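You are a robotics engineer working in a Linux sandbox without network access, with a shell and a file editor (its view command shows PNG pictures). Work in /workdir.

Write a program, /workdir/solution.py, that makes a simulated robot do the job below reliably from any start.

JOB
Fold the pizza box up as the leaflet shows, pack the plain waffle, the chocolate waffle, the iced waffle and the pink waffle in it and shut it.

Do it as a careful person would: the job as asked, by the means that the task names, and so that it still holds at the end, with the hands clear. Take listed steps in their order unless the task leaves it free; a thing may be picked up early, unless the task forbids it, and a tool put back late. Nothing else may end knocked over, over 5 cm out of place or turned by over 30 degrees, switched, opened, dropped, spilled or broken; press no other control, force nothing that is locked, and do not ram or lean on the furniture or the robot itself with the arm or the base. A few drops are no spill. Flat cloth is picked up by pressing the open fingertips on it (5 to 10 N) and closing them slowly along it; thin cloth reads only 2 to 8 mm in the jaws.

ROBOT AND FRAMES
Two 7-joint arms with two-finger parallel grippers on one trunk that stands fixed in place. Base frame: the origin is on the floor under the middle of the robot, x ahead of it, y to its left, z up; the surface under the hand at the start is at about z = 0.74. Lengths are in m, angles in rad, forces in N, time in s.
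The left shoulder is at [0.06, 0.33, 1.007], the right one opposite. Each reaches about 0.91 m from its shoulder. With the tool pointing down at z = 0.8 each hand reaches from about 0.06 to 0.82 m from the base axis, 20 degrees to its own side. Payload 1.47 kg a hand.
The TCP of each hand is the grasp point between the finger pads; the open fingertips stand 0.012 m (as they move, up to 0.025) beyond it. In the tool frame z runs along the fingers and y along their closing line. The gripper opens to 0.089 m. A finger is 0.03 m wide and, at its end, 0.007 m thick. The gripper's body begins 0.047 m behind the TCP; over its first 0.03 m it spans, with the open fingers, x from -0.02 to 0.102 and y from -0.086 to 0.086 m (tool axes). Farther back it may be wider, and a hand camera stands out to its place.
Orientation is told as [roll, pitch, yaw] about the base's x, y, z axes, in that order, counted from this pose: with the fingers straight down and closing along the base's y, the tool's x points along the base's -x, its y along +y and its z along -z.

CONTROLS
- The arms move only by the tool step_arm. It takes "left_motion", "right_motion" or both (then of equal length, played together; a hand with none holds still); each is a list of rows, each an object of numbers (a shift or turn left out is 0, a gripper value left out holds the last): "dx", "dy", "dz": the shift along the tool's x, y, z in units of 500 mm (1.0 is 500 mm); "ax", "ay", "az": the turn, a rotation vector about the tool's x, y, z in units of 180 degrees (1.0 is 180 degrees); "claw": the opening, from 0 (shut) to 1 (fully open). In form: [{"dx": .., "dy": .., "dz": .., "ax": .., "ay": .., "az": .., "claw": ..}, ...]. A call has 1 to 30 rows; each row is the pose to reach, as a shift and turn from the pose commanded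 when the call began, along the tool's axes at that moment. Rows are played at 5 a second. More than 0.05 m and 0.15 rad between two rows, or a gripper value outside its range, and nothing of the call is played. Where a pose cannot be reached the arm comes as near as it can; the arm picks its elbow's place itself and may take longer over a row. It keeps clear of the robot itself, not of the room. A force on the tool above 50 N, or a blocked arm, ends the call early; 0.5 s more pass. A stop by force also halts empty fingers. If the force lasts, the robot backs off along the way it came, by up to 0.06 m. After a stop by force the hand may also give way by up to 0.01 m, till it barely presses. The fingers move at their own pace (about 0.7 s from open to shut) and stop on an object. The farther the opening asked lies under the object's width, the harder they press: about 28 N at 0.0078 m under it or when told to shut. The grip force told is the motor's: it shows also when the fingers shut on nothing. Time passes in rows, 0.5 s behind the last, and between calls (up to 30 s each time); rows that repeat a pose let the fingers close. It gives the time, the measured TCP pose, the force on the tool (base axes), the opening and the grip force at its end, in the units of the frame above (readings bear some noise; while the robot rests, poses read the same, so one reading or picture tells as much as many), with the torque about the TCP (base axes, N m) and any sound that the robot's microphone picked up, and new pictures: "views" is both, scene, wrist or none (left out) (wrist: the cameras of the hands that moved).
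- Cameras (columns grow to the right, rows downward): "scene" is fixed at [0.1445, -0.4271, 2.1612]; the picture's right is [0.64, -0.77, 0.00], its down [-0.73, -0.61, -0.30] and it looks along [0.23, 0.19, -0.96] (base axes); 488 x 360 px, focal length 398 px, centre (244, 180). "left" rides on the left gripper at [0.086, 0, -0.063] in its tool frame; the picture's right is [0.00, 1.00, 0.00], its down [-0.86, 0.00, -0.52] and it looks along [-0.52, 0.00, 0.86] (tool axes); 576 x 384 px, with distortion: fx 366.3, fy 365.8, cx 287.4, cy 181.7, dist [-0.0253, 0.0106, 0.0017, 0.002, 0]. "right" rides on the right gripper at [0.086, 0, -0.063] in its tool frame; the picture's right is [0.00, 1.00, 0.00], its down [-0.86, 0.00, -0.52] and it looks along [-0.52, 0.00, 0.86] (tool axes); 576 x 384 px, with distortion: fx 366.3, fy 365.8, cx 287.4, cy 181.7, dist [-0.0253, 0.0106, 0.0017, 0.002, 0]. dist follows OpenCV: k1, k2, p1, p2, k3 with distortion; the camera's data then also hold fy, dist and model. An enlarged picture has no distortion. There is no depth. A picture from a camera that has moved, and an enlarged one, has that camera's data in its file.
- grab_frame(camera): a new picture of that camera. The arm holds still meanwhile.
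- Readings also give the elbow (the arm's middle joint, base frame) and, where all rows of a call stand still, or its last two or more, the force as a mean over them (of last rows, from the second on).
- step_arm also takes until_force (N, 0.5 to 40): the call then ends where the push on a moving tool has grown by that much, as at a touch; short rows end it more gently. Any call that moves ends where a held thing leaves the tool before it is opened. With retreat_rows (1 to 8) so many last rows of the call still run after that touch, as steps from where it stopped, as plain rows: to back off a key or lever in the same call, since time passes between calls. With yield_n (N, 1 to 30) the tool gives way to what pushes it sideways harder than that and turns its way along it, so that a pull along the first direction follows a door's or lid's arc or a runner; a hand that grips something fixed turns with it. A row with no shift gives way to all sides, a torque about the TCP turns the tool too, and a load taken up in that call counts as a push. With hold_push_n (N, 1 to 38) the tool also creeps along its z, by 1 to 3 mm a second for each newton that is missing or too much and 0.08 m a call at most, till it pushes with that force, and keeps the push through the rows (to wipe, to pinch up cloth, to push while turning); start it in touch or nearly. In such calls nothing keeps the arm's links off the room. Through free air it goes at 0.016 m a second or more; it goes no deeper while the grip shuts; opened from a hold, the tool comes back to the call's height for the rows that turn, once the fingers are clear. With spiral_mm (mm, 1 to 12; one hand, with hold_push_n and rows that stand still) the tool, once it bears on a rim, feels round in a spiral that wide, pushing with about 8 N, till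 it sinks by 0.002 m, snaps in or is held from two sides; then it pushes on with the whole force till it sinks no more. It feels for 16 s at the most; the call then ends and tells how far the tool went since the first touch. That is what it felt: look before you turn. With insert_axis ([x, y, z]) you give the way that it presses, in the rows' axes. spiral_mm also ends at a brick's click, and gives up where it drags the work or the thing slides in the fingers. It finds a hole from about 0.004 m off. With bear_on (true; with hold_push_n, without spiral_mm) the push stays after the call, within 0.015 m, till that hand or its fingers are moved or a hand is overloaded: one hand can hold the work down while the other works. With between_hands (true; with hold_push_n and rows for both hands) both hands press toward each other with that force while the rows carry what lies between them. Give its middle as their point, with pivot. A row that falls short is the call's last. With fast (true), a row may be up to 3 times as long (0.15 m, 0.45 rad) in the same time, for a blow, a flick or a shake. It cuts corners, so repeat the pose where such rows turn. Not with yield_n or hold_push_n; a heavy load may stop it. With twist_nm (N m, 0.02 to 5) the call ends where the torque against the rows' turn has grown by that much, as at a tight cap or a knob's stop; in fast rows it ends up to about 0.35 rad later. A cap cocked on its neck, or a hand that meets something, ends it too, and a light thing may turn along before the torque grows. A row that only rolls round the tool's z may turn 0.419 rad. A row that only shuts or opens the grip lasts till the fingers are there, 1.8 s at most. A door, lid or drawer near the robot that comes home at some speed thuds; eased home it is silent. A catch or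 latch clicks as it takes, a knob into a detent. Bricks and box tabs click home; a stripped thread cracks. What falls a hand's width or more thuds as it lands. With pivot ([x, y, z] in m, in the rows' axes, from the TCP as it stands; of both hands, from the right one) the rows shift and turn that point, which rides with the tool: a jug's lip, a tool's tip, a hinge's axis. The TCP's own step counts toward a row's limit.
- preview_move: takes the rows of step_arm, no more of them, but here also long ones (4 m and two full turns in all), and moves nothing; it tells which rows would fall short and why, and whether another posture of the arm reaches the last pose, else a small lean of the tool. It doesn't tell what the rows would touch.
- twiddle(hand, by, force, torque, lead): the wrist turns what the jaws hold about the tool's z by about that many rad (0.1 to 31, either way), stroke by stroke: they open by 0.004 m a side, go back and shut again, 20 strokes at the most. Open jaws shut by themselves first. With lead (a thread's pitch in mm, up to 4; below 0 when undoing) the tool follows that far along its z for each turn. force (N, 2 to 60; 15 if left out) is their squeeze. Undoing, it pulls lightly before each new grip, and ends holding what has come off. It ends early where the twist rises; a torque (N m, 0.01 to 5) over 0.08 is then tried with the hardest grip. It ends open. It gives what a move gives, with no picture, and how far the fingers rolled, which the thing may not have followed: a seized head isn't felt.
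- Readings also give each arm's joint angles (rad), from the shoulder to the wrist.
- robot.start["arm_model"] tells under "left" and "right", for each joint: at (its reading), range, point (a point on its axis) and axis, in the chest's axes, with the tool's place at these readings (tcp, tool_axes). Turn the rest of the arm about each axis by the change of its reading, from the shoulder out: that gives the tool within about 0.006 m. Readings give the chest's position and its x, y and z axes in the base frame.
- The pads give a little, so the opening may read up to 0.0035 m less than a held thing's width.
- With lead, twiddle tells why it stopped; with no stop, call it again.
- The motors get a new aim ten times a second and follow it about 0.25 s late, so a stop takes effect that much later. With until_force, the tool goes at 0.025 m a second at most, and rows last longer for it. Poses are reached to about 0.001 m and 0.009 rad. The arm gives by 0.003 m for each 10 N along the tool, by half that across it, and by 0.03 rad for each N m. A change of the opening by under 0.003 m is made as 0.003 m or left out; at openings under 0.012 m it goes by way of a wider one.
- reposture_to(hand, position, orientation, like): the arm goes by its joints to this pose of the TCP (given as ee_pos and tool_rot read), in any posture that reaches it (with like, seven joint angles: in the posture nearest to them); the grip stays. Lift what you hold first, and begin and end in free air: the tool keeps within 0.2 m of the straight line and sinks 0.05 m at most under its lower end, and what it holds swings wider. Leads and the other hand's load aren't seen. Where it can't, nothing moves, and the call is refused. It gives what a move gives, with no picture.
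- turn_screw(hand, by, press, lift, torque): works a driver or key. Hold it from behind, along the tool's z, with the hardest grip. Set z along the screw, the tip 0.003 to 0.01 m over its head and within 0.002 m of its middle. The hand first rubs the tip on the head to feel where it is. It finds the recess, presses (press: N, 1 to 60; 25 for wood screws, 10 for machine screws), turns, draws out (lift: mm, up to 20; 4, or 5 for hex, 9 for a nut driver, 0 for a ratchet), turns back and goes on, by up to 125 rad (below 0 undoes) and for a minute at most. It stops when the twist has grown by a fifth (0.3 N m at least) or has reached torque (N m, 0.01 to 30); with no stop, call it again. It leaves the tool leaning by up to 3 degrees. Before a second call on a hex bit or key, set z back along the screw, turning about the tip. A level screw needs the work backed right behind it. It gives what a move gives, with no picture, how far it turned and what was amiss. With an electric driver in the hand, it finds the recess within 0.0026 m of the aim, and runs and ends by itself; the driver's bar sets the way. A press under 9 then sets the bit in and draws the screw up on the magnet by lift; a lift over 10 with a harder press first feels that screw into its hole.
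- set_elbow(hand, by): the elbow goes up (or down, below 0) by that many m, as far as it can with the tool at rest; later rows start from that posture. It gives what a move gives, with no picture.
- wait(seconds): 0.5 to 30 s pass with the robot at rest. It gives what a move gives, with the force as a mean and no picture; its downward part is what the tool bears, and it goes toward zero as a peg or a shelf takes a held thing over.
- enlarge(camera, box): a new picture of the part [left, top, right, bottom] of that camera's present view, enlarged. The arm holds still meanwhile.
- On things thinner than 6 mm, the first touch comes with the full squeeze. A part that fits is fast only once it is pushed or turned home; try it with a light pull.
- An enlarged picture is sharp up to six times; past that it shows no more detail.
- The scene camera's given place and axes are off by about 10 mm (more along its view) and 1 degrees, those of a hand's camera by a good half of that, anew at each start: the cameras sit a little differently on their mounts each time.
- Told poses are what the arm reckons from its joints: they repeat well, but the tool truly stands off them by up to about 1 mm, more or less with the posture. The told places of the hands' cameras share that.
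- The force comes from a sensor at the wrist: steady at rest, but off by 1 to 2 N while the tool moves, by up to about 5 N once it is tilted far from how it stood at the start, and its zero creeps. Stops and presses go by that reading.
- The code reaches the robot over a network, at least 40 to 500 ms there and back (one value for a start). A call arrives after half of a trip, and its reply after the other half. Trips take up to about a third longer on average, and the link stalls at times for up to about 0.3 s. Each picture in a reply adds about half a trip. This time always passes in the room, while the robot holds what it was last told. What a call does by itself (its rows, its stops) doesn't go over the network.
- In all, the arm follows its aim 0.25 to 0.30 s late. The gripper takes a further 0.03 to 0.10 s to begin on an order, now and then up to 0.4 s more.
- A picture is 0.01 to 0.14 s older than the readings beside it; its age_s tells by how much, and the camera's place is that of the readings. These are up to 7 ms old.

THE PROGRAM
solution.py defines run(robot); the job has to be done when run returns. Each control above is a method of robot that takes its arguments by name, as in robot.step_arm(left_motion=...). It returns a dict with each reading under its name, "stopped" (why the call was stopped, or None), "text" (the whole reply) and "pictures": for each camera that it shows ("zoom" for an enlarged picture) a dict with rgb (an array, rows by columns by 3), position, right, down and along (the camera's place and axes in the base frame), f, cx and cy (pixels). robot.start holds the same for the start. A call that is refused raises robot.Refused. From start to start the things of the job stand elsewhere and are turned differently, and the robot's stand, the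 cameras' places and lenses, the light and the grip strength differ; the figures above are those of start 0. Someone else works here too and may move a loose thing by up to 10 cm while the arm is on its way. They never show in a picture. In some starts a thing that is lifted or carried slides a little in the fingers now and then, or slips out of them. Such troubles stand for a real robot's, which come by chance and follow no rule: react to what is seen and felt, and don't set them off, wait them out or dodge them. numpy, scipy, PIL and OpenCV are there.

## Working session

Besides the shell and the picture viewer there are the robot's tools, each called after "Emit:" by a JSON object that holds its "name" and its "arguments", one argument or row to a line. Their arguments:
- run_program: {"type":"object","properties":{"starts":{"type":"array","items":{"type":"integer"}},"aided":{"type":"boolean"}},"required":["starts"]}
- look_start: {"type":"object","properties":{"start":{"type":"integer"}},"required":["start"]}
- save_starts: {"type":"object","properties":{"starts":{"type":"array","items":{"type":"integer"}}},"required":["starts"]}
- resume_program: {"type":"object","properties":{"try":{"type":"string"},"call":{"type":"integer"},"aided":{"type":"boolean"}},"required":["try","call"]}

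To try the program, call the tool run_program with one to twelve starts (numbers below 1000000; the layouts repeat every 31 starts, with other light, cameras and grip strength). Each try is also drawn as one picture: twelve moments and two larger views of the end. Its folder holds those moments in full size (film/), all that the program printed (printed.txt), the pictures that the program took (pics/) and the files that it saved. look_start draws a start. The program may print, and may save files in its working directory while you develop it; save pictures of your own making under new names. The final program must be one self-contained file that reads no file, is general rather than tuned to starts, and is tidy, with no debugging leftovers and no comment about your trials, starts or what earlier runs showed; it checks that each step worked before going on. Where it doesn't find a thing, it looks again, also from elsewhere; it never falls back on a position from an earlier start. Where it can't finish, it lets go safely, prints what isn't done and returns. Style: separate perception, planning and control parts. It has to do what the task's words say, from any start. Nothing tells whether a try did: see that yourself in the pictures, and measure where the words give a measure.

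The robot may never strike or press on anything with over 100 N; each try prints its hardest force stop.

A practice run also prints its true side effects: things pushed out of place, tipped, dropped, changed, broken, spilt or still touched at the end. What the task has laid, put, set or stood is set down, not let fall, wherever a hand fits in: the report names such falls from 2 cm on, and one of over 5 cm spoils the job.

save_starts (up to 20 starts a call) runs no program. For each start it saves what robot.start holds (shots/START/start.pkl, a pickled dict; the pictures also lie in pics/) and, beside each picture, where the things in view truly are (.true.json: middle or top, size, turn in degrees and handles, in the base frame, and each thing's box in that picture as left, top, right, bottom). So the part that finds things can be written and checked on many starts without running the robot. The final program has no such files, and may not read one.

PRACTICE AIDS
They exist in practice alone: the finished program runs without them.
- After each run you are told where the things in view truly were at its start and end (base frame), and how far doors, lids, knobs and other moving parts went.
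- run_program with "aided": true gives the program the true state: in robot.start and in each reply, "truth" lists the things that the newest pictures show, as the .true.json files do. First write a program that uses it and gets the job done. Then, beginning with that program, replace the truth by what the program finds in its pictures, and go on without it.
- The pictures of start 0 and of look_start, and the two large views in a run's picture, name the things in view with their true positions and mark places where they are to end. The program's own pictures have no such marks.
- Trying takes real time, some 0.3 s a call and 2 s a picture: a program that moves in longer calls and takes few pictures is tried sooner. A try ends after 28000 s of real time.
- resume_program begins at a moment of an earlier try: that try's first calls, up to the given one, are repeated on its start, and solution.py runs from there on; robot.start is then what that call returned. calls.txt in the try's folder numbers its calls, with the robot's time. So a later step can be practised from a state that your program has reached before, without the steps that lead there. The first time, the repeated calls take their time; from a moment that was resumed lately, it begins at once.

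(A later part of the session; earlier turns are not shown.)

```bash
cd /workdir; cat src/d_planning.py
```

```text
# ======================================================================== planning

SHOULDER = {"left": vec(60, 330, 1007), "right": vec(60, -330, 1007)}
EASY_SPAN = {"left": 445, "right": 275}
BRACING_REACH = 730.0
TIP, TIP_HALF_WIDTH, TIP_HALF_THICKNESS = 25.3, 15.5, 6.3
TIP_MIDDLE = vec(0, 0, TIP)
EYE = vec(86, 0, -63)
EYE_AXES = np.column_stack([V, unit([-0.856, 0, -0.517]), unit([-0.517, 0, 0.856])])


def hand_parts(gap):
    """The hand as boxes in tool axes: (lowest corner, highest corner)."""
    half, tip = gap / 2, fingertip(gap)
    parts = [((-14, -52 - 0.39 * gap, -70), (14, 52 + 0.39 * gap, tip - 60)),
             ((-38, -52, -160), (38, 52, -47)), ((-57, -16, -120), (-33, 16, -80)),
             ((76, -18, -97), (111, 18, -64)), ((38, -10, -125), (90, 10, -90)), ((-48, -48, -300), (48, 48, -160))]
    for thickness, start, end in ((6.3, 8, 0), (13, 46, 8), (36, 60, 46)):
        parts += [((-15.5, half, tip - start), (15.5, half + thickness, tip - end)),
                  ((-15.5, -half - thickness, tip - start), (15.5, -half, tip - end))]
    return np.array(parts, float)


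def hand_points(way, spacing):
    """Points all over the hand."""
    clouds = [np.stack(np.meshgrid(*[np.linspace(a, b, int(np.ceil((b - a) / spacing)) + 1) for a, b in zip(low, high)]), -1).reshape(-1, 3)
              for low, high in hand_parts(way.gap)]
    return np.concatenate(clouds) @ way.axes.T + way.tcp


def wrist_span(hand, tcp, along):
    """How far the wrist is from the shoulder."""
    flange = tcp - 247 * along - SHOULDER[hand]
    axial = (flange * along).sum(axis=-1)
    radial = np.sqrt(np.maximum((flange ** 2).sum(axis=-1) - axial ** 2, 0))
    return np.hypot(axial, radial - 76)


def spare_reach(hand, tcp, along, least=215.0):
    """By how much the wrist stays within the span that the arm can give it, and out of the other arm's way."""
    span = wrist_span(hand, tcp, along)
    across = np.linalg.norm((tcp - 247 * along - SHOULDER[OTHER[hand]])[..., :2], axis=-1)
    return np.minimum.reduce([640 - span, span - least, across - 310])


def viewing(eye, target, top, gap=0.0):
    """The way that has the hand's camera at `eye`, looking at `target` with `top` upward in the picture."""
    along = unit(target - eye)
    down = unit(along * (top @ along) - top)
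    return Way(eye, np.column_stack([np.cross(down, along), down, along]) @ EYE_AXES.T, EYE, gap)


def watching(hand, target, top, height=380.0, aside=ZERO, gap=0.0):
    """The hand's camera above `target`, or as nearly above it as the arm is at ease."""
    outward = unit((target - SHOULDER[hand]) * (1, 1, 0))
    ways = [viewing(target + aside + UP * height + outward * shift, target, top, gap) for shift in sorted(range(-480, 240, 30), key=abs)]
    return max(ways, key=lambda way: min(spare_reach(hand, way.tcp, way.axes[:, 2], EASY_SPAN[hand]), 25))


def resting(hand):
    return watching(hand, vec(500, SIDE[hand] * 440, TABLE_Z), U, 450)


def lean_and_roll(hand, way):
    """The tool's lean as a rotation vector in the upright tool's axes, and how far its camera is turned from pointing away from the shoulder."""
    across = np.cross(-UP, way.axes[:, 2])
    sine = np.linalg.norm(across)
    lean = across / max(sine, 1e-9) * np.degrees(np.arctan2(sine, -way.axes[2, 2]))
    upright = turn_by(-lean) @ way.axes
    return lean @ upright, wrap(angle_of(upright[:, 0]) - angle_of(way.tcp - SHOULDER[hand]))


def raised(way, height):
    return way.about(ZERO).lifted(max(0.0, TABLE_Z + height - way.tcp[2]))


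def within_reach(hand, way):
    """The way, drawn in toward the shoulder if the arm would be stretched."""
    excess = max(0.0, wrist_span(hand, way.tcp, way.axes[:, 2]) - 622)
    return way.shifted(-1.15 * excess * unit((way.tcp - SHOULDER[hand]) * (1, 1, 0)))


def route(hand, here, goal, height):
    """Up to `height` over the table, across and down, with the wrist rolling the way that its stops allow."""
    start, end = raised(here, height), raised(goal, height)
    (first_lean, first_roll), (last_lean, last_roll) = lean_and_roll(hand, start), lean_and_roll(hand, end)
    count = int(max(abs(last_roll - first_roll) / 40, np.linalg.norm(last_lean - first_lean) / 15, np.linalg.norm(end.point - start.point) / 130)) + 1
    ways = [start]
    for share in np.arange(1, count + 1) / count:
        way = start.toward(end, share)
        camera_side = vec(*heading(angle_of(way.point - SHOULDER[hand]) + first_roll + (last_roll - first_roll) * share), 0)
        ways.append(way.but(axes=tool_axes(-UP, camera_side) @ turn_by(first_lean + (last_lean - first_lean) * share)))
    return [within_reach(hand, way) for way in ways] + [goal]


@dataclass(frozen=True)
class Stroke:
    """Ways for one or both hands, played in rows of `step` mm, with that share of the force in the pinning hand.

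    At its end the finger may tell by feel where a cut edge is, may have to bear that edge, or the jaws may have to hold the card.
    """
    ways: dict
    step: float
    pinning: float = 1.0
    feels_edge: bool = False
    bears_edge: bool = False
    feels_card: bool = False


@dataclass(frozen=True)
class Step:
    """One fold: `worker` plays the strokes while the other hand pins the box down with `grip`.

    A stretched arm can't brace hard, so a grip is best kept within `grip_reach` of its shoulder.
    The result is checked from over the box at `seen_from` along v.
    A step that latches is done only when so many `clicks` have been heard; one that `settles` may be done though broken off.
    """
    name: str
    worker: str
    grip: Way
    strokes: list
    result: dict
    seen_from: float = 0.0
    grip_reach: float = np.inf
    clicks: int = 0
    settles: bool = False


def pin(hand, u, v, press, lean):
    """The fingertip pressed into the card, with the hand leaning to its own side and so out of the way."""
    toward = V * SIDE[hand]
    if lean > 36:
        return Way(vec(u, v, 0), leaning(lean, toward, -toward), vec(-TIP_HALF_WIDTH, 0, TIP), force=UP * press)
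    return Way(vec(u, v, 0), leaning(lean, toward, U), vec(0, -SIDE[hand] * TIP_HALF_THICKNESS, TIP), force=UP * press)


class Hinged:
    """Ways for the narrow side of the right hand's shut fingers at a panel that is hinged on the table."""
    YIELD_MOMENT = 330.0

    def __init__(self, crease, outward, width, camera_side, dodge=0):
        self.crease, self.outward, self.width = vec(*crease, 0), outward, width
        self.axes = turn_by(U * dodge) @ leaning(1, outward, camera_side)
        self.tip = vec(-(outward @ camera_side) * TIP_HALF_WIDTH, TIP_HALF_THICKNESS * (dodge > 0), TIP)

    def way(self, out, height, outward_force=0.0, upward_force=0.0):
        return Way(self.crease + self.outward * out + UP * height, self.axes, self.tip,
                   force=self.outward * outward_force + UP * upward_force)

    def arc(self, angle, radius, aside, edgewise=0.0, bending=0.0):
        along, across = heading(angle), heading(angle - 90)
        return self.way(*(radius * along + aside * across + (0, CARD / 2)), *(edgewise * along + bending * across))

    def meet(self, press):
        """Firmly down on the table beside the cut edge, so as not to ride up over it, and hard against that edge."""
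        edge = self.width
        return [self.way(edge + 6, 0), self.way(edge + 6, 0, 0, 6), self.way(edge, 0, 3, 6),
                self.way(edge, 0, press / 2, 6), self.way(edge, 0, press, 4)]

    def lift(self, press, top):
        """Takes the edge up by friction, far enough for the finger to get under it afterwards."""
        bending = self.YIELD_MOMENT / self.width
        return [self.arc(angle, self.width, 1.2, press, bending * min(angle / 18, 1)) for angle in (4, 10, 18, 27, 36, top)]

    def leave(self):
        return self.way(self.width + 6, self.width * 0.71)

    def on_face(self, angle, load):
        radius = self.width * np.interp(angle, (90, 120), (0.68, 0.88))
        return self.arc(angle, radius, CARD / 2, 0, load * np.interp(angle, (135, 140, 146, 155), (200, 400, 800, 1100)) / radius)

    def sweep(self, top):
        """From under the edge over to `top`, well past where the crease is to come to rest."""
        ways = [self.way(self.width - 2, 3)]
        for angle in (30, 45, 60, 75):
            cos, sin = heading(angle)
            ways.append(self.way(self.width * cos + 1.5 * sin, self.width * (sin - 0.3), 0.8 * self.YIELD_MOMENT / self.width))
        return ways + [self.on_face(angle, 1) for angle in (90, 105, 120, 135, 140, 146, 155, top) if 90 <= angle <= top]

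    def retreat(self, top):
        return [self.on_face(angle, 0) for angle in (140, 120, 105, 90) if angle < top] + [self.way(self.width + 6, 30)]


def right_stroke(ways, step, **options):
    return Stroke({"right": ways}, step, **options)


def tipping_up(panel, press, top=45):
    """The strokes that leave a flat panel's edge standing off the table."""
    return [right_stroke([panel.way(panel.width + 6, 70), panel.way(panel.width + 6, 5)], 30),
            right_stroke(panel.meet(press), 4, feels_edge=True),
            right_stroke(panel.lift(press, top), 3, bears_edge=True),
            right_stroke([panel.leave()], 5)]


def raise_panel(name, grip, lifted, swept, press, top, rest):
    """Tips a panel up and sweeps it over to `top`, from where it springs back to `rest`."""
    strokes = tipping_up(lifted, press) + [right_stroke([swept.way(swept.width + 6, 3)], 30), right_stroke(swept.sweep(top), 6),
                                           right_stroke(swept.retreat(top) + [swept.way(swept.width + 6, 70)], 14)]
    return Step(name, "right", grip, strokes, {name: rest}, grip.point[1], BRACING_REACH if lifted.outward[0] < 0 else np.inf)


SIGN = {"near": -1, "far": 1}


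def side_step(which, lean):
    s = SIGN[which]
    step = raise_panel(which + " side", pin("left", 0, 50, 28, lean), Hinged((s * HALF_WIDTH, 24), s * U, WALL, U),
                       Hinged((s * HALF_WIDTH, -40), s * U, WALL, U, 8), 20, 166, 90)
    return replace(step, result={**step.result, which + " front ear": -41, which + " back ear": -41})


def wing_step(which, lean):
    s = SIGN[which]
    return raise_panel(which + " wing", pin("left", min(s * 25, 0), -220, 27, lean), Hinged((s * LID_HALF_WIDTH, -250), s * U, WING, U),
                       Hinged((s * LID_HALF_WIDTH, -300), s * U, WING, U, 8), 21, 172, 98)


def lid_edge_step(lean):
    """Tips the flap up just enough for a finger to get under the lid; it is folded later, with the wings."""
    flap = Hinged((0, FLAP_CREASE), -V, FLAP, -V)
    strokes = tipping_up(flap, 20, 42) + [right_stroke([flap.way(FLAP + 6, 70)], 30)]
    return Step("lid's edge", "right", pin("left", 0, -220, 25, lean), strokes, {"flap": 17}, -120)


def ear_step(which, end, lean):
    """Swings an ear in round its upright crease, and then sets the side that it hangs on upright again."""
    s, t = SIGN[which], 1 if end == "front" else -1
    worker = "left" if t > 0 else "right"
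    grip = pin("right", 0, -70, 22, 28) if t > 0 else pin("left", 0, 15, 22, 26)
    axes = leaning(lean, unit([-1, t, 0]), U)
    finger = np.array([(x, y, z) for x in (-15.5, 15.5) for y, z in ((-8, 0), (8, 0), (-8, -30), (8, -30))]) @ axes.T

    def pushing(angle, clear=0):
        cos, sin = heading(angle)
        along, normal = vec(-s * sin, t * cos, 0), vec(s * cos, t * sin, 0)
        weights = np.exp(-(finger @ normal) / 4)
        contact = vec(s * 103, t * EAR_CREASE, 22) + 38 * along + (CARD / 2 + clear) * normal
        return Way(contact - weights @ finger / weights.sum() * (1, 1, 0), axes, TIP_MIDDLE)

    def stroke(ways, step):
        return Stroke({worker: ways}, step)

    start = pushing(-45, 14)
    back = [pushing(angle) for angle in (141, 114, 87, 60)]
    strokes = [stroke([start.lifted(50), start], 30), stroke([pushing(angle) for angle in (*range(-45, 91, 15), 105, 126, 147, 168, 168)], 8),
               stroke(back + [back[-1].lifted(50)], 15)]
    if t > 0:
        nudge = Way(vec(s * (HALF_WIDTH - 3 + TIP_HALF_WIDTH), 70, 31), axes, TIP_MIDDLE)
        beside = nudge.shifted(s * U * 28)
        strokes += [stroke([beside.lifted(40), beside], 30), stroke([nudge, nudge], 6), stroke([beside, beside.lifted(40)], 30)]
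    return Step(f"{which} {end} ear", worker, grip, strokes, {f"{which} {end} ear": 90}, 30 if t > 0 else 15)


def front_point(wall, top, inner, radius, aside):
    """(v, z) of a point on the inner wall, `radius` from its crease, for those three crease angles."""
    angle = wall + top + inner
    return vec(HALF_LENGTH, CARD / 2) + WALL * heading(wall) + WALL_TOP * heading(wall + top) + radius * heading(angle) + aside * heading(angle - 90)


def front_step():
    """Stands the front wall up, rolls its inner wall over the ears and presses the tabs into their slots."""
    grip = pin("right", 0, -70, 31, 36)

    def finger(place, edge, force=(0, 0), lean=1):
        return Way(vec(0, *place), leaning(lean, V, -V), vec(edge * TIP_HALF_WIDTH, 0, TIP), force=vec(0, *force))

    def stroke(ways, step, **options):
        return Stroke({"left": ways}, step, **options)

    def lifting(angle):
        top = min(angle / 2, 14 - max(angle - 28, 0) * 0.15)
        return finger(front_point(0, top, angle - top, INNER_WALL, 1.2), 1, 18 * heading(angle) + 6.6 * min(angle / 30, 1) * heading(angle - 90))

    def under(wall, top, inner):
        place = front_point(wall, top, inner, INNER_WALL, 1.5) - 10 * heading(max(wall + top + inner, 72))
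        return finger(place, 1, (2.5, -1.5), 20)

    def on(wall, top, inner, radius, press, lean, edge, direction):
        return finger(front_point(wall, top, inner, radius, 1.5), edge, press * heading(direction), lean)

    def on_top(height, press=0):
        return finger((101, height), 0, (0, press), 0)

    edge = INNER_CREASE + INNER_WALL
    return Step("front wall", "left", grip, [
        stroke([finger((edge + 6, 70), 1), finger((edge + 6, 5), 1)], 30),
        stroke([finger((edge + 6, 0), 1), finger((edge + 6, 0), 1, (0, 6)), finger((edge, 0), 1, (3, 6)),
                finger((edge, 0), 1, (9, 6)), finger((edge, 0), 1, (18, 4))], 4, feels_edge=True),
        stroke([lifting(angle) for angle in (4, 10, 18, 28, 38, 48, 56, 63)], 3, bears_edge=True),
        stroke([finger((edge, 36), 1), finger((edge + 6, 20), 1, lean=8), finger((edge + 6, 7), 1, lean=8)], 8),
        stroke([finger((edge - 4, 7), 1, lean=8), under(4, 4, 26), under(8, 5, 31), under(18, 7, 36), under(30, 7, 38)], 5),
        stroke([on(48, 8, 38, 36, 2.5, 25, 1, 10), on(70, 8, 38, 36, 2.5, 25, 1, 20), on(91, 9, 38, 36, 3.5, 25, 1, 30)], 7),
        stroke([on(91, 14, 49, 5.5, 14, 25, -1, 64), on(91, 20, 44, 5.5, 22, 25, -1, 65)], 3),
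        stroke([on(91, 35, 36, 5.5, 20, 25, -1, 72), on(91, 50, 34, 5.5, 16, 22, -1, 85),
                on(91, 70, 33, 6, 14, 18, -1, 90), on(91, 88, 33, 7, 13, 14, -1, 90)], 2),
        stroke([on(91, 95, 40, 13, 11, 8, -1, 100), on(91, 98, 50, 22, 9, 2, -1, 118), on(91, 98, 58, 32, 6, -3, -1, 135),
< truncated lines 298-378 >
...er(45, 90), over(52, 75), over(58, 70)]}, 10),
        Stroke({"left": [stop(140), stop(150, 200)]}, 40),
        Stroke({"left": [tucking(45, 235).lifted(30), tucking(45, 235)]}, 40),
        Stroke({"left": [tucking(35, 232), tucking(25, 232)]}, 12),
        Stroke({"right": [pusher(vec(0, v, z), -50) for v, z in ((-100, 100), (-135, 60), (-125, 35))] + [behind]}, 15),
        backed([tucking(15, 232)], 12),
        backed([tucking(14, 215, 1), tucking(14, 206, 4), tucking(14, 200, 6), tucking(11, 200, 6), tucking(8, 200, 5), tucking(8, 212)], 3),
        backed([pressing(8), pressing(4, 1), pressing(0, 2)], 5),
        backed([pressing(0).lifted(60)], 12),
        Stroke({"right": [behind.shifted(-30 * V), behind.shifted(vec(0, -70, 110))]}, 30)],
        {"lid": 92, "back wall": 89, "flap": 88})


def grasp(floor, lean, flip, endwise=False):
    """The jaws round a waffle, in its own frame; the hand leans away from its camera."""
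    camera_side, width = (flip * U, WAFFLE_LENGTH) if endwise else (flip * V, WAFFLE_WIDTH)
    slant = np.sin(np.radians(lean))
    return Way(camera_side * 18 * slant + UP * (floor + 3 + TIP_HALF_WIDTH * slant), leaning(lean, -camera_side, camera_side),
               vec(0, 0, fingertip(width - 4)), width)


def slots(turn):
    """Four places for waffles in the box; the two that are far from the left shoulder come first."""
    return [Frame(0, -2, turn).place(Frame(u, v, 0)) for v in (-44, 44) for u in (36.5, -36.5)]


def packing_step(turn, lean):
    ways = [slot.carry(grasp(CARD, min(lean, 10) if i > 1 else lean, -1)).shifted(-UP * TABLE_Z) for i, slot in enumerate(slots(turn))]
    return Step("packing", "left", None, [Stroke({"left": ways}, 30)], {})


# Each stage lists the forms in which it can be done, the best first. Either side may be the first to go up.
FOLDING = [*([side_step(which, lean) for lean in (36, 30)] for which in SIGN),
           *([ear_step(which, "front", lean) for lean in (0, 12)] for which in SIGN),
           [front_step()],
           *([ear_step(which, "back", 0)] for which in SIGN),
           [lid_edge_step(lean) for lean in (26, 35, 45, 52)],
           [back_wall_step()],
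           *([wing_step(which, lean) for lean in (36, 45, 52)] for which in SIGN),
           [lid_step()]]
ORDERS = [FOLDING, [FOLDING[1], FOLDING[0], *FOLDING[2:]]]
PACKING = [packing_step(turn, lean) for lean in (0, 10, 20) for turn in (0, 90)]
SHUTTING = [shut_step(28, sideways) for sideways in (0, 10)]
TUCKING_FROM = 5
LID_STATES = [{"back wall": wall, "lid": lid, "flap": flap} for wall, lid, flap in (
    (89, 91, 88), (28, 0, 47), (88, 84, 75), (88, 84, 30), (86, 74, 47), (84, 60, 47), (80, 42, 47), (70, 20, 47), (50, 5, 47), (15, 0, 47))]


# Holds for sliding the box. One hand pressed on the flat blank shifts it, and it takes two to turn it;
# once a side stands, the right hand's jaws take that.
SHIFTING_HOLDS = [{"right": Way(vec(0, -10, CARD), leaning(lean, -U, U), vec(-np.sign(lean) * TIP_HALF_WIDTH, 0, fingertip(FULL_GAP)),
                                FULL_GAP, UP * 20)} for lean in (0, 18, -18)]
TURNING_HOLDS = [{"left": pin("left", 0, 60, 14, 26), "right": pin("right", u, v, 14, lean)}
                 for u, v, lean in ((0, -230, 10), (60, -230, 0), (60, -130, 0))]
SIDE_HOLDS = {which + " side": [{"right": Way(vec(s * (HALF_WIDTH + 1), -25, 28), leaning(lean, -V, side * V), TIP_MIDDLE)}
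                                for lean in (0, 20) for side in (1, -1)] for which, s in SIGN.items()}


class Stands:
    """Many frames at once, in which the box could stand."""

    def __init__(self, frames):
        self.frames = frames
        self.origins = np.array([frame.origin for frame in frames])[:, None]
        self.axes = np.array([frame.axes.T for frame in frames])

    def outer(self, points):
        return np.asarray(points) @ self.axes + self.origins

    def spare_reach(self, hand, ways):
        return spare_reach(hand, self.outer([way.tcp for way in ways]), np.array([way.axes[:, 2] for way in ways]) @ self.axes).min(axis=1)


def rim_points(folds):
    return np.concatenate([np.linspace(start, end, 8) for polygon in faces(folds)[::2] for start, end in zip(polygon, np.roll(polygon, 1, axis=0))])


def lowest_points(points):
    """The lowest point in each small column, leaving out those over the middle of the box."""
    points = points[(np.abs(points[:, 0]) > 90) | (points[:, 1] > 95) | (points[:, 1] < -340)]
    points = points[np.argsort(points[:, 2])]
    return points[np.unique(np.round(points[:, :2] / 15), axis=0, return_index=True)[1]]


class Arranger:
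    """Chooses the form of each step and where the box should stand for it, with as few drags as will do."""
    DRAG_COST = 2.0

    def __init__(self, room, stages):
        self.room, self.stages = room, stages
        self.folds = list(itertools.accumulate((forms[0].result for forms in stages), lambda a, b: {**a, **b}, initial={}))
        near = TABLE_GRID.points()[room.within_table > 0][:, 0].min()
        self.stands = Stands([Frame(*values) for values in itertools.product(
            np.arange(near + 85, near + 330, 16), np.arange(-420, 180, 20), np.arange(-35, 36, 7))])
        self.prospects = self._prospects(self.stands, 0)

    def margins(self, step, folds, stands):
        """By how much the step keeps within reach, clear of the room and on the table, at each stand."""
        ways = {hand: [way for stroke in step.strokes for way in stroke.ways.get(hand, ())] for hand in HANDS}
        ways[OTHER[step.worker]] += [step.grip] if step.grip else []
        every = ways["left"] + ways["right"]
        swept = lowest_points(np.concatenate([rim_points(folds)] + [hand_points(way, 200) for way in every]))
        borne = [ZERO, -95 * V, step.grip.point if step.grip else ZERO]
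        edges = [ZERO] + [way.point for way in every if way.point[2] < 1 and way.force[:2].any()]
        return np.min([stands.spare_reach(hand, ways[hand]) - 10 for hand in HANDS if ways[hand]] + [
            self.room.clearance(stands.outer(swept)).min(axis=1),
            (TABLE_GRID.lookup(self.room.within_table, stands.outer(borne)) - (75, 35, 25)).min(axis=1),
            np.abs(TABLE_GRID.lookup(self.room.within_table, stands.outer(edges)) - 6).min(axis=1) * 4 - 42], axis=0)

    def _costs(self, stage, stands):
        margins = np.array([self.margins(step, self.folds[stage], stands) for step in self.stages[stage]])
        costs = np.clip(15 - margins, 0, None) / 10 + 2 * np.clip(2 - margins, 0, None) + 0.3 * np.arange(len(margins))[:, None]
        step = self.stages[stage][0]
        if step.grip:
            reach = np.linalg.norm((stands.outer([step.grip.point])[:, 0] - SHOULDER[OTHER[step.worker]])[:, :2], axis=1)
            costs += np.clip(reach - step.grip_reach, 0, None) / 10
        return costs

    def _prospects(self, stands, first, known=None):
        """For each stage, the least cost of it and all later ones if the box stands so when it begins."""
        prospects = {len(self.stages): np.zeros(len(stands.frames))}
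        for stage in reversed(range(first, len(self.stages))):
            elsewhere = (known or prospects)[stage + 1].min() + self.DRAG_COST
            prospects[stage] = self._costs(stage, stands).min(axis=0) + np.minimum(prospects[stage + 1], elsewhere)
        return prospects

    def staying(self, stage, frame):
        """The cost of all that is left, if the box isn't slid before this stage."""
        return self._prospects(Stands([frame]), stage, self.prospects)[stage][0]

    def outlook(self, frame):
        """The cost of the whole job for a flat blank that lies so."""
        return min(self.staying(0, frame), self.prospects[0].min() + 2 * self.DRAG_COST)

    def form(self, stage, frame):
        return self.stages[stage][int(np.argmin(self._costs(stage, Stands([frame]))))]

    def hold_for(self, holds, frames):
        """The first of the holds that the hands can keep through these frames, if any."""
        path = Stands(frames)
        for hold in holds:
            if all(path.spare_reach(hand, [way]).min() > 8 and all(abs(lean_and_roll(hand, frames[i].carry(way))[1]) < 125 for i in (0, -1))
                   and self.room.clearance(path.outer(hand_points(way.but(gap=max(way.gap, 36)), 200))).min() > -8 for hand, way in hold.items()):
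                return hold
        return None

    def drag(self, stage, frame, folds, leave):
        """A hold and the frames through which to slide the box to a better stand, or None if it stands well enough.

        With `leave`, the box is to go some way off in any case.
        """
        staying = self.staying(stage, frame) + 12 * leave
        apart = np.array([frame.apart(goal) for goal in self.stands.frames])
        side_holds = [hold for side, holds in SIDE_HOLDS.items() if folds.get(side) for hold in holds]
        shifts = (apart[:, 1] <= 3.6) & (not side_holds)
        costs = self.prospects[stage] + apart @ (0.003, 0.01) + self.DRAG_COST * (1 if side_holds else 2 - 0.3 * shifts)
        costs[apart @ (1, 2) < (60 if leave else 12)] = np.inf
        if not side_holds and not self.hold_for(TURNING_HOLDS, [frame]):
            costs[~shifts] = np.inf
        outline = lowest_points(rim_points(folds))
        for i in np.argsort(costs)[:600]:
            if costs[i] >= staying:
                break
            goal = replace(self.stands.frames[i], turn=frame.turn) if shifts[i] else self.stands.frames[i]
            frames = [frame.toward(goal, share) for share in np.linspace(0, 1, 9)]
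            clearances = self.room.clearance(Stands(frames).outer(outline)).min(axis=1)
            if clearances.min() >= min(clearances[0], clearances[-1], 0) - 3:
                hold = self.hold_for(side_holds or (SHIFTING_HOLDS if shifts[i] else TURNING_HOLDS), frames)
                if hold:
                    return hold, frames
        return None


@dataclass(frozen=True)
class Carry:
    """How to take a waffle (see grasp), and where to set it down."""
    lean: float
    flip: int
    endwise: bool
    goal: Waffle


class Packer:
    """Chooses how the left hand takes each waffle and where it puts it."""
    APPROACH, RELEASE = 14.0, 6.0

    def __init__(self, room, box, waffles):
        self.room, self.box, self.waffles = room, box, waffles

    def headroom(self, points, name):
        """How far the points keep from the box's walls, its lid and the other waffles."""
        blocks = [(self.box.place(Frame(u, v, 0)), half) for u, v, half in (
            (101.5, 0, (2, 107, 50)), (-101.5, 0, (2, 107, 50)), (0, 103, (102, 5, 51)), (0, -104, (102, 2, 50)), (0, -250, (102, 110, 150)))]
        blocks += [(waffle.frame, (WAFFLE_WIDTH / 2, WAFFLE_LENGTH / 2, waffle.floor + WAFFLE_HEIGHT))
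                   for other, waffle in self.waffles.items() if other != name]
        return min((np.abs(frame.inner(points)) - half).max(axis=1).min() for frame, half in blocks)

    def strain(self, name, waffle, lean, flip, endwise, spread):
        """The cost of that grasp at that place, with the jaws `spread` wider; infinite where it can't be done."""
        way = waffle.frame.carry(grasp(waffle.floor, lean, flip, endwise))
        reach = min(spare_reach("left", way.tcp + UP * height, way.axes[:, 2]) for height in (0, 80))
        roll = abs(lean_and_roll("left", way)[1])
        if reach < 4 or roll > 125:
            return np.inf
        points = hand_points(way.but(gap=min(way.gap + spread, FULL_GAP)), 13)
        points = points[points[:, 2] < TABLE_Z + 260]
        room = min(self.headroom(points, name), (TABLE_GRID.lookup(self.room.from_stand, points) + 0.45 * (points[:, 2] - TABLE_Z)).min() - 10)
        return lean / 30 + max(0, roll - 90) / 30 + max(0, 15 - reach) / 10 + max(0, 2 - room) ** 2 if room > -2.5 else np.inf

    def takes(self, name, leans, endwise):
        """The ways in which that waffle can be taken: (cost, lean, flip)."""
        options = [(self.strain(name, self.waffles[name], lean, flip, endwise, self.APPROACH), lean, flip) for lean in leans for flip in (1, -1)]
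        return sorted(option for option in options if option[0] < np.inf)

    def free_slots(self, names, turn):
        """As many slots as there are names, the farthest from all other waffles."""
        others = [waffle.frame for name, waffle in self.waffles.items() if name not in names]
        frames = [self.box.place(slot) for slot in slots(turn)]
        return sorted(frames, key=lambda frame: -min([frame.apart(other)[0] for other in others], default=0))[:len(names)]

    def plan(self, names, turn):
        """The cost of packing these waffles and the carry for the first, with the free slots shared out best among them."""
        goals, leans = [Waffle(frame, CARD) for frame in self.free_slots(names, turn)], (0, 10, 20, 30)
        puts = [{lean: self.strain(names[0], goal, lean, -1, False, self.RELEASE) for lean in leans} for goal in goals]
        table = []
        for name in names:
            takes = self.takes(name, leans, False)
            table.append([min([(cost + put[lean], Carry(lean, flip, False, goal)) for cost, lean, flip in takes]
                              + [(min(20 + min(put.values()), 100), None)], key=lambda option: option[0]) for goal, put in zip(goals, puts)])
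        order = min(itertools.permutations(range(len(goals))), key=lambda order: sum(row[i][0] for row, i in zip(table, order)))
        return min(sum(row[i][0] for row, i in zip(table, order)), 1000), table[0][order[0]][1]

    def relay(self, name):
        """A carry to a free spot on the table, from where the waffle can be taken in any way."""
        takes = sorted((cost + 2 * endwise, lean, flip, endwise) for endwise in (False, True)
                       for cost, lean, flip in self.takes(name, (0, 10, 20, 30, 38, 45), endwise))
        if not takes:
            raise Trouble(f"the hand can't get at the {name} waffle")
        _, lean, flip, endwise = takes[0]
        room, start = self.room, self.waffles[name].frame.origin
        spots = TABLE_GRID.points()[::6, ::6][np.minimum.reduce([room.within_table, room.from_board, room.from_stand])[::6, ::6] > 65]
        for spot in sorted(spots, key=lambda spot: np.linalg.norm(spot - start)):
            outward = spot - SHOULDER["left"]
            if not 300 < np.linalg.norm(outward[:2]) < 660 or self.headroom(spot[None], name) < 90 or np.abs(self.box.inner(spot)).max() < 110:
                continue
            goal = Waffle(Frame(*spot[:2], angle_of(outward) + (180 if endwise else 90)), 0.0)
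            if (self.strain(name, goal, lean, -1, endwise, self.APPROACH) < np.inf
                    and min(self.strain(name, goal, 0, flip, False, self.APPROACH) for flip in (1, -1)) < 1):
                return Carry(lean, flip, endwise, goal)
        raise Trouble(f"there is no free spot for the {name} waffle")
```

```bash
cd /workdir; sed -n 296,380p src/d_planning.py
```

```text
                on(91, 70, 33, 6, 14, 18, -1, 90), on(91, 88, 33, 7, 13, 14, -1, 90)], 2),
        stroke([on(91, 95, 40, 13, 11, 8, -1, 100), on(91, 98, 50, 22, 9, 2, -1, 118), on(91, 98, 58, 32, 6, -3, -1, 135),
                finger((80, 5), -1, (-6, 1), -5)], 3),
        stroke([finger((v, 5.5), -1, (-press, -0.25 * press), -5)
                for v, press in ((82, 12), (84, 17), (88, 21), (93, 22), (97, 22))], 1.2, pinning=0.78),
        stroke([finger((95, 5.5), -1, lean=-5), finger((90, 15), -1, lean=0), finger((90, 60), -1, lean=0), on_top(60)], 10),
        stroke([on_top(51.5), on_top(51.5, 32)], 3),
        stroke([on_top(52), on_top(75)], 10)], {"front wall": 90, "wall top": 90, "inner wall": 90}, -70, clicks=2)


def lid_point(wall, lid, radius, aside):
    """A point on the lid's middle line, `radius` from its crease, for those two crease angles."""
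    place = vec(-HALF_LENGTH, CARD / 2) + WALL * heading(180 - wall) + radius * heading(180 - wall - lid) + aside * heading(270 - wall - lid)
    return vec(0, *place)


def on_flap(wall, lid, gap=0.0, back=0.0, pull=0.0, lean=None):
    """The jaws round the flap, which serves as the lid's handle."""
    axes = leaning(-20 + 0.68 * (wall + lid) if lean is None else lean, V, U)
    return Way(lid_point(wall, lid, LID_LENGTH, 0), axes, vec(0, 0, 34 + back), gap, vec(0, *(-pull * heading(180 - wall - lid))))


def back_wall_step():
    """Takes the lid by its edge and stands the back wall up. Then lays the lid down for the wings, folding the flap on the way."""
    def level(wall, lid, **options):
        return on_flap(wall, lid, lean=0.97 * (wall + lid) - 48, **options)

    def scooping(out, height):
        return Way(vec(0, FLAP_CREASE - out, height), leaning(-48, V, U), vec(0, 12, fingertip(24)), 24)

    return Step("back wall", "right", pin("left", 0, 15, 18, 26), [
        right_stroke([scooping(52, 60), scooping(52, 20)], 30),
        right_stroke([scooping(52, 6), scooping(20, 6), level(2, 1, gap=24)], 8),
        right_stroke([level(2, 1)] * 3 + [level(wall, lid, pull=2) for wall, lid in ((4, 3), (10, 7), (20, 8), (30, 7))]
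                     + [level(wall, 5, pull=1) for wall in (45, 60, 75, 92, 92)], 15, feels_card=True),
        right_stroke([on_flap(wall, 0) for wall in (75, 60, 45, 30, 15)] + [on_flap(0, 0, lean=-5), on_flap(0, 0, lean=8)], 25),
        right_stroke([on_flap(0, 0, 44, lean=0), on_flap(0, 0, 49, lean=0), on_flap(0, 0, 49, 70, lean=0)], 15)],
        {"flap": 47, "back wall": 4}, -200)


def lid_step():
    """Stands the lid up again by its flap, and leaves it leaning back."""
    return Step("lid", "right", pin("left", 0, 15, 18, 26), [
        right_stroke([on_flap(0, 0, 49, 80), on_flap(0, 0, 49, 40)], 30),
        right_stroke([on_flap(0, 0, 49)] + [on_flap(0, 0)] * 3, 15),
        right_stroke([on_flap(wall, lid, pull=2) for wall, lid in ((4, 3), (10, 7), (20, 8), (30, 7))]
                     + [on_flap(wall, 5, pull=1) for wall in (45, 60, 75, 92, 92)], 15, feels_card=True),
        right_stroke([on_flap(wall, 0) for wall in (75, 60, 45, 35)], 25),
        right_stroke([on_flap(35, 0, 44), on_flap(35, 0, 49), on_flap(35, 0, 49, 60)], 15)],
        {"back wall": 28}, -200, settles=True)


def shut_step(lid_rest, sideways):
    """The right hand pushes the lid over, against the left as a stop; the left then tucks the flap in."""
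    def tilted(lean, camera_side):
        return turn_by(-V * sideways) @ leaning(lean, V, camera_side)

    def pusher(point, lean, force=ZERO):
        return Way(point, leaning(lean, V, U), vec(0, -TIP_HALF_THICKNESS, TIP), force=force)

    def over(lid, radius):
        return pusher(lid_point(91, lid, radius, 1.5), -45, vec(0, *(1.5 * heading(180 - lid))))

    def stop(v, height=42):
        return Way(vec(0, v, height), leaning(42, V, U), vec(0, TIP_HALF_THICKNESS, TIP))

    def tucking(ajar, radius, press=0):
        return Way(lid_point(90, 90 - ajar, radius, -20), tilted(21 - ajar, U), vec(0, -30, fingertip(60)), 60, vec(0, *(press * heading(ajar))))

    def pressing(ajar, press=0):
        return Way(lid_point(90, 90 - ajar, 160, 1.5), tilted(-8 - ajar, U), vec(0, 34, fingertip(60)), 60, UP * press)

    def backed(ways, step):
        return Stroke({"left": ways, "right": [behind.but(force=-0.8 * way.force * (1, 1, 0)) for way in ways]}, step)

    outside = lid_point(lid_rest, 0, LID_LENGTH, 0) - 30 * V
    behind = pusher(vec(0, -HALF_LENGTH - CARD / 2, 35), -50)
    return Step("shut", "right", None, [
        Stroke({"left": [stop(115, 110), stop(115), stop(109)]}, 20),
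        Stroke({"right": [pusher(outside + UP * 70, -20), pusher(outside, -30), pusher(outside - UP * 35, -45)]}, 30),
        Stroke({"right": [pusher(lid_point(lid_rest - 6, 0, 182, 1.5), -45)] + [pusher(lid_point(wall, lid, 180, 1.5), -45) for wall, lid in (
            (lid_rest + 5, 3), (50, 4), (65, 6), (80, 8)) if wall > lid_rest]}, 12),
        Stroke({"right": [over(12, 170), over(25, 140), over(35, 110), over(45, 90), over(52, 75), over(58, 70)]}, 10),
        Stroke({"left": [stop(140), stop(150, 200)]}, 40),
        Stroke({"left": [tucking(45, 235).lifted(30), tucking(45, 235)]}, 40),
```

```bash
cd /workdir; cat src/f_job.py
```

```text
# ============================================================================= job

class Job:
    """Folds, packs and shuts the box, looking before and after every step."""
    ATTEMPTS = 6
    BRACE = 0.65
    HOVER = 70.0
    CARRY = 70.0
    ASKEW = 25.0
    SHUT, AJAR = 6.0, 35.0

    def __init__(self, robot):
        self.arms = Arms(robot)
        self.cameras = {camera: Calibration() for camera in (*HANDS, "scene")}
        self.start_views = [View(camera, picture, self.cameras[camera]) for camera, picture in robot.start["pictures"].items()]
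        self.folds, self.waffles, self.packed = {}, {}, set()
        self.misses, self.regrips = Counter(), Counter()
        self.box = self.room = self.arranger = None
        self.holding = False

    # ---- looking

    def view(self, camera):
        return View(camera, self.arms.picture(camera), self.cameras[camera])

    def travel(self, **goals):
        self.arms.travel(goals, max(polygon[:, 2].max() for polygon in faces(self.folds)) + 60)
        for hand in goals:
            self.arms.unwind(hand)

    def survey(self):
        """Finds the blank, calibrates the cameras on it and maps the table."""
        views = self.start_views
        for hand in ("right", "left"):
            self.arms.jump(hand, resting(hand))
        views.append(self.view("scene"))
        for left, right in (((420, 150), (420, -420)), ((720, 150), (720, -330)), ((600, 330), (560, -680))):
            self.travel(left=viewing(vec(480, 200, TABLE_Z + 520), vec(*left, TABLE_Z), U),
                        right=viewing(vec(480, -380, TABLE_Z + 520), vec(*right, TABLE_Z), U))
            views += [self.view(hand) for hand in HANDS]
        views.append(self.view("scene"))
        self.travel(**{hand: resting(hand) for hand in HANDS})
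        middle = search_box(views[3:], {}, range(-48, 49, 4))[0].outer(vec(0, -30, 0))
        for hand in HANDS:
            bearing = angle_of(middle - SHOULDER[hand])
            for roll, height in ((-70, 400), (0, 280), (70, 400)):
                with suppress(Shortfall):
                    self.travel(**{hand: watching(hand, middle, vec(*heading(bearing + roll), 0), height)})
                views.append(self.view(hand))
            self.travel(**{hand: resting(hand)})
        views.append(self.view("scene"))
        sighting = fit_box(views, search_box(views[-7:], {}, range(-48, 49, 4))[0], {}, (), tuple(self.cameras), (16, 10, 5, 3, 2))
        if sighting.agreement < 0.4:
            raise Trouble("the blank wasn't found")
        self.box, self.room = sighting.frame, Room(views, sighting)
        arrangers = [Arranger(self.room, [*order, PACKING, SHUTTING]) for order in ORDERS]
        self.arranger = min(arrangers, key=lambda arranger: arranger.outlook(self.box))

    def locate(self, views):
        """Fits the box anew, and searches the table for it if it isn't where it was."""
        sighting = fit_box(views, self.box, self.folds, tuple(self.folds))
        if sighting.agreement < 0.35:
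            found = search_box(views + [self.view("scene")], self.folds, self.box.turn + np.arange(-48, 49, 4))[0]
            elsewhere = fit_box(views, found, self.folds, tuple(self.folds))
            sighting = elsewhere if elsewhere.agreement > max(sighting.agreement, 0.15) + 0.03 else sighting
        if sighting.agreement < 0.08:
            raise Trouble("the box isn't to be seen")
        moved = self.box.apart(sighting.frame)[0]
        self.set_box(sighting.frame)
        return moved

    def set_box(self, frame):
        """Notes the box's new place; what lies in it has gone along."""
        self.waffles.update({name: Waffle(frame.place(waffle.frame.within(self.box)), CARD)
                             for name, waffle in self.waffles.items() if waffle.floor == CARD})
        self.box = frame

    def overlooking(self, hand, v):
        """The hand's camera over the box, on its own side of `v`."""
        return watching(hand, self.box.outer(vec(-10, v + SIDE[hand] * 60, 0)), self.box.axes @ U, aside=self.box.axes @ V * SIDE[hand] * 80)

    def overlook(self, hand, v):
        """A view from over the box, or from as near to there as the arm gets."""
        with suppress(Shortfall):
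            self.travel(**{hand: self.overlooking(hand, v)})
        return self.view(hand)

    # ---- placing and folding the box

    def release(self, *hands):
        self.arms.move({hand: [self.arms.way[hand].lifted(1), self.arms.way[hand].lifted(7)] for hand in hands}, 5)
        self.arms.move({hand: [self.arms.way[hand].lifted(self.HOVER)] for hand in hands}, 30)

    def slide(self, hold, frames):
        """Slides the box through the frames, with the hands that the hold names."""
        def opened(way):
            return way if way.force.any() else way.but(gap=36.0)

        def dragging(ways):
            friction = -0.3 * ways[0].force[2] * unit(ways[-1].point - ways[0].point + UP * 5) * (1, 1, 0)
            return [way.but(force=way.force + friction) for way in ways[1:]] + ways[-1:]

        paths = {hand: [frame.carry(way) for frame in frames] for hand, way in hold.items()}
        self.travel(**{hand: opened(paths[hand][0]).lifted(self.HOVER) if hand in paths else resting(hand) for hand in HANDS})
        for hand, ways in paths.items():
            self.arms.press(hand, opened(ways[0]))
        self.arms.move({hand: ways[:1] for hand, ways in paths.items()}, rest=2)
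        self.arms.move({hand: dragging(ways) for hand, ways in paths.items()}, 12)
        self.set_box(frames[-1])
        self.arms.move({hand: [opened(ways[-1])] for hand, ways in paths.items()}, rest=1)
        self.release(*paths)
        if "left" in paths:
            self.travel(left=resting("left"))
        self.locate([self.overlook("right", 0)])

    def arrange(self, stage, leave=False):
        """Brings the box to where the coming steps have room; with `leave`, to another such place."""
        for attempt in range(self.ATTEMPTS):
            drag = self.arranger.drag(stage, self.box, self.folds, leave and not attempt)
            if not drag:
                return
            self.slide(*drag)

    def pin_down(self, step):
        """Brings the worker's camera over the box and has the other hand press the box on the table."""
        worker, holder = step.worker, OTHER[step.worker]
        hover = self.box.carry(step.grip).lifted(self.HOVER)
        try:
            self.travel(**{worker: self.overlooking(worker, step.grip.point[1]), holder: hover})
            view = self.view(worker)
        except Shortfall:
            self.travel(**{worker: resting(worker), holder: hover})
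            view = self.overlook(worker, step.grip.point[1])
        if self.locate([view]) > 12:
            raise Trouble("the box has been moved")
        grip = self.arms.press(holder, self.box.carry(step.grip))
        self.locate([self.view(worker)])
        return grip

    def play(self, step, grip=None):
        """Plays a step's strokes; a hand that holds the box braces against the other's push."""
        started, correction = set(), ZERO
        for stroke in step.strokes:
            ways = {hand: [self.box.carry(way).shifted(correction) for way in own] for hand, own in stroke.ways.items()}
            for hand in set(ways) - started:
                self.travel(**{hand: ways[hand][0]})
                started.add(hand)
            pushes = [way.force * (1, 1, 0) for own in ways.values() for way in own]
            if grip:
                ways[OTHER[step.worker]] = [grip.but(force=stroke.pinning * grip.force - self.BRACE * push) for push in pushes]
            self.arms.move(ways, stroke.step, push=3, rest=int(np.any(pushes)))
            if stroke.feels_edge:
                correction = self.arms.overshoot(step.worker, ways[step.worker][-1])
            if stroke.bears_edge and np.linalg.norm(self.arms.force(step.worker)[:2]) < 2.5:
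                raise Trouble("the finger has slipped off the edge")
            if stroke.feels_card and self.arms.measured(step.worker).gap < CARD / 3:
                raise Trouble("the flap isn't in the jaws")

    def took(self, step):
        """Tells whether the creases now stand as the step should leave them."""
        views = [self.overlook(step.worker, step.seen_from)]
        name, wanted = next(iter(step.result.items()))
        done = {**self.folds, **step.result}
        self.folds, before = done, self.folds
        self.locate(views)
        guesses = [{**done, name: angle} for angle in sorted(range(-45 if "ear" in name else 0, 136, 5), key=lambda angle: abs(angle - wanted))]
        angle = likeliest(views, [Sighting(self.box, folds) for folds in guesses]).folds[name]
        if self.arms.clicks < step.clicks or angle < 0.6 * wanted:
            self.folds = before
            return False
        return True

    def fold(self, stage):
        plain_form, self.arms.clicks = self.arranger.stages[stage][0], 0
        for attempt in range(self.ATTEMPTS):
            try:
                if attempt and plain_form.settles and self.took(plain_form):
                    return
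                self.arrange(stage, leave=attempt in (2, 4))
                step = self.arranger.form(stage, self.box)
                grip = self.pin_down(step)
                self.folds = {**dict.fromkeys(step.result, 0), **self.folds}
                self.play(step, grip)
                self.release(OTHER[step.worker])
                if self.took(step):
                    return
            except Trouble as trouble:
                self.recover(trouble)
        raise Trouble(f"the {plain_form.name} won't fold")

    def let_go(self):
        """Takes the load off both hands, sets down what they hold, opens them and lifts them clear."""
        with suppress(Trouble):
            if self.holding:
                way = self.arms.way["left"]
                self.arms.move({"left": [way.lifted(TABLE_Z + 3 - way.point[2])]}, 4, until_force=2.5)
        self.holding = False
        for hand in HANDS:
            way = self.arms.way[hand]
            opened = way.lifted(0 if way.gap else 12).but(gap=min(max(way.gap + 10, 30), FULL_GAP))
            if way.point[2] < TABLE_Z + 250:
                with suppress(Trouble):
                    self.arms.move({hand: [way.lifted(0), opened.but(gap=way.gap), opened, opened, opened, opened.lifted(self.HOVER)]}, 15)
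            elif CARD / 3 < self.arms.measured(hand).gap - way.gap:
                with suppress(Trouble):
                    self.arms.move({hand: [way.lifted(0).but(gap=FULL_GAP)]}, rest=5)
        for hand in HANDS:
            try:
                self.travel(**{hand: resting(hand)})
            except Trouble:
                with suppress(Trouble, self.arms.robot.Refused):
                    self.arms.jump(hand, resting(hand))

    def recover(self, trouble):
        print(f"trying again: {trouble}")
        self.let_go()
        self.locate([self.overlook("right", -30)])

    # ---- packing and shutting

    def find(self, names):
        """Looks for the waffles where the first was last seen, then over the board, the box and the table around."""
        board, box = self.room.board.origin, self.box.origin
        missing = list(names)
        last = [self.waffles[name].frame.origin for name in names[:1] if name in self.waffles]
        for point in last + [board, box, (board + box) / 2, board - U * 200, board + V * 150, board + U * 120, box + V * 200]:
            top = unit((point - SHOULDER["left"]) * (1, 1, 0))
            with suppress(Shortfall):
                self.travel(left=watching("left", point - top * 30, top, 330, gap=FULL_GAP))
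            view = self.view("left")
            seen = {name: find_waffle(view, name, point, 220, self.box) for name in missing}
            self.waffles.update({name: waffle for name, waffle in seen.items() if waffle})
            missing = [name for name in missing if not seen[name]]
            if not missing:
                return
        for name in missing:
            if name == names[0] or name not in self.waffles:
                raise Trouble(f"the {name} waffle isn't to be seen")

    def hover(self, waffle, lean, flip, endwise):
        self.travel(left=waffle.frame.carry(grasp(waffle.floor, lean, flip, endwise)).lifted(self.HOVER).but(gap=FULL_GAP))

    def lies_as_thought(self, name, lean, flip, endwise):
        """Hovers over the waffle, notes exactly where it lies and tells whether it was thought to lie there."""
        waffle = self.waffles[name]
        self.hover(waffle, lean, flip, endwise)
        seen = find_waffle(self.view("left"), name, waffle.frame.origin, 30, self.box, waffle.floor)
        turn = seen and wrap(seen.frame.turn - waffle.frame.turn, 180)
        as_thought = seen and seen.frame.apart(waffle.frame)[0] < 11 and abs(turn) < 12
        if not seen or not as_thought and waffle.floor != CARD:
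            self.misses[name] += 1
            raise Trouble(f"the {name} waffle isn't where it was")
        self.misses[name] = 0
        self.waffles[name] = replace(seen, frame=replace(seen.frame, turn=waffle.frame.turn + turn))
        return as_thought

    def take(self, name, carry):
        """Grips the waffle softly and lifts it; gives the way in which it was gripped. One that lies askew is taken by feel."""
        waffle = self.waffles[name]
        askew = waffle.floor == self.ASKEW
        floor, spread, above = (BOARD_HEIGHT, 2 * Packer.APPROACH, 60) if askew else (waffle.floor, Packer.APPROACH, 24)
        grip = waffle.frame.carry(grasp(floor, carry.lean, carry.flip, carry.endwise))
        opened = grip.but(gap=min(grip.gap + spread, FULL_GAP))
        self.arms.move({"left": [opened.lifted(above)]}, 20)
        if self.arms.move({"left": [opened]}, 2, until_force=3):
            rise = self.arms.way["left"].tcp[2] - grip.tcp[2]
            if rise > BOARD_HEIGHT and not askew:
                raise Trouble(f"a finger met something beside the {name} waffle")
            grip = grip.but(tip=grip.tip - grip.axes.T @ UP * (rise + 1.5))
        for squeeze in (-2, 1.5, 5, 8.2) if askew else (5, 8.2):
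            held = grip.but(gap=grip.gap - squeeze)
            self.arms.move({"left": [held]}, rest=2)
            if self.arms.squeeze("left") > 1.5:
                break
        if not askew and self.regrips[name] < 2 and abs(drift(waffle, self.view("left"))) > 7:
            self.regrips[name] += 1
            raise Trouble(f"the {name} waffle isn't held by its middle")
        self.holding = True
        self.arms.move({"left": [held.lifted(10), held.lifted(self.CARRY - floor)]}, 12)
        self.check_held(name)
        return held

    def check_held(self, name):
        if self.arms.squeeze("left") < 0.5:
            self.holding = False
            raise Trouble(f"the {name} waffle isn't in the fingers")

    def bring(self, name, carry, held):
        """Carries the waffle over its goal, which follows the box; gives that goal and the way that sets it down there."""
        goal = carry.goal
        slot = goal.frame.within(self.box)
        for _ in range(self.ATTEMPTS):
            way = goal.frame.carry(grasp(goal.floor, carry.lean, -1, carry.endwise)).but(tip=held.tip, gap=held.gap)
            self.arms.travel({"left": way.lifted(self.CARRY - goal.floor)}, 0)
            self.check_held(name)
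            if self.locate([self.view("right")]) < 6 or goal.floor != CARD:
                return goal, way
            goal = Waffle(self.box.place(slot), CARD)
        raise Trouble("the box doesn't stand still")

    def set_down(self, name, way, width):
        """Lowers the waffle till it is borne and lets it go; tells whether it came down all the way."""
        touched = self.arms.move({"left": [way.lifted(-1)]}, 3, until_force=2.5)
        self.check_held(name)
        if touched and self.arms.way["left"].tcp[2] > way.tcp[2] + WAFFLE_HEIGHT - 2:
            self.arms.move({"left": [way.lifted(self.CARRY)]}, 10)
            return False
        opened = self.arms.way["left"].but(gap=min(width + Packer.RELEASE, FULL_GAP))
        self.arms.move({"left": [opened]}, rest=2)
        self.holding = False
        self.arms.move({"left": [opened.lifted(25), opened.lifted(self.HOVER)]}, 10)
        return True

    def carry_over(self, name, carry):
        """Takes the waffle to the carry's goal, or back to where it was if something is in the way there."""
        width = WAFFLE_LENGTH if carry.endwise else WAFFLE_WIDTH
        held = self.take(name, carry)
        goal, way = self.bring(name, carry, held)
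        if not self.set_down(name, way, width):
            self.arms.travel({"left": held.lifted(self.CARRY)}, 0)
            self.set_down(name, held, width)
            raise Trouble(f"the {name} waffle met something on its way down")
        self.waffles[name] = goal

    def lay_flat(self, name):
        """Brings a waffle that rests on a wall or on another one to a free spot on the table."""
        self.misses[name] = 0
        self.find([name])
        self.waffles[name] = self.waffles[name].propped(self.ASKEW)
        carry = Packer(self.room, self.box, self.waffles).relay(name)
        self.hover(self.waffles[name], carry.lean, carry.flip, carry.endwise)
        self.carry_over(name, carry)
        self.find([name])

    def pack_next(self, waiting, turn):
        """Packs the first of the waiting waffles, or brings it to where it can be taken better."""
        name = waiting[0]
        if self.misses[name] > 1:
            self.lay_flat(name)
        self.arrange(len(FOLDING))
        self.locate([self.overlook("right", -110)])
        packer = Packer(self.room, self.box, self.waffles)
        carry = packer.plan(waiting, turn)[1] or packer.relay(name)
        if self.lies_as_thought(name, carry.lean, carry.flip, carry.endwise):
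            self.carry_over(name, carry)
            if self.lies_as_thought(name, carry.lean, -1, carry.endwise) and carry.goal.floor == CARD:
                self.packed.add(name)

    def pack(self):
        self.arrange(len(FOLDING))
        self.locate([self.overlook("right", -110)])
        self.find(WAFFLES)
        turn = min((0, 90), key=lambda turn: Packer(self.room, self.box, self.waffles).plan(WAFFLES, turn)[0])
        unsure = False
        for _ in range(self.ATTEMPTS * len(WAFFLES)):
            waiting = [name for name in WAFFLES if name not in self.packed]
            if not waiting:
                return
            try:
                if unsure:
                    self.find(waiting)
                unsure = False
                self.pack_next(waiting, turn)
            except Trouble as trouble:
                self.recover(trouble)
                unsure = True
        raise Trouble("not all the waffles are packed")

    def lid_opening(self):
        """How far the lid stands open, as seen from both hands."""
        with suppress(Shortfall):
            self.travel(left=self.overlooking("left", 0), right=self.overlooking("right", -110))
        views = [self.view(hand) for hand in HANDS]
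        sightings = [fit_box(views, self.box, {**self.folds, **state}, tuple(state)) for state in LID_STATES]
        seen = likeliest(views, sightings)
        self.set_box(seen.frame)
        self.folds = seen.folds
        return 180 - seen.folds["back wall"] - seen.folds["lid"]

    def shut(self):
        stage = len(FOLDING) + 1
        self.arrange(stage)
        for _ in range(self.ATTEMPTS):
            try:
                opening = self.lid_opening()
                if opening < self.SHUT and self.folds["flap"] > 50:
                    return
                step = self.arranger.form(stage, self.box)
                if opening < self.AJAR:
                    step = replace(step, strokes=step.strokes[TUCKING_FROM:])
                self.travel(left=self.box.carry(step.strokes[0].ways["left"][0]))
                if self.locate([self.view("right")]) > 12:
                    raise Trouble("the box has been moved")
                self.play(step)
            except Trouble as trouble:
                print(f"trying again: {trouble}")
                self.let_go()
        raise Trouble("the lid won't shut")


def run(robot):
    job = Job(robot)
    try:
        job.survey()
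        for stage in range(len(FOLDING)):
            job.fold(stage)
        job.pack()
        job.shut()
    except Trouble as trouble:
        print(f"not done: {trouble}")
    job.let_go()
```

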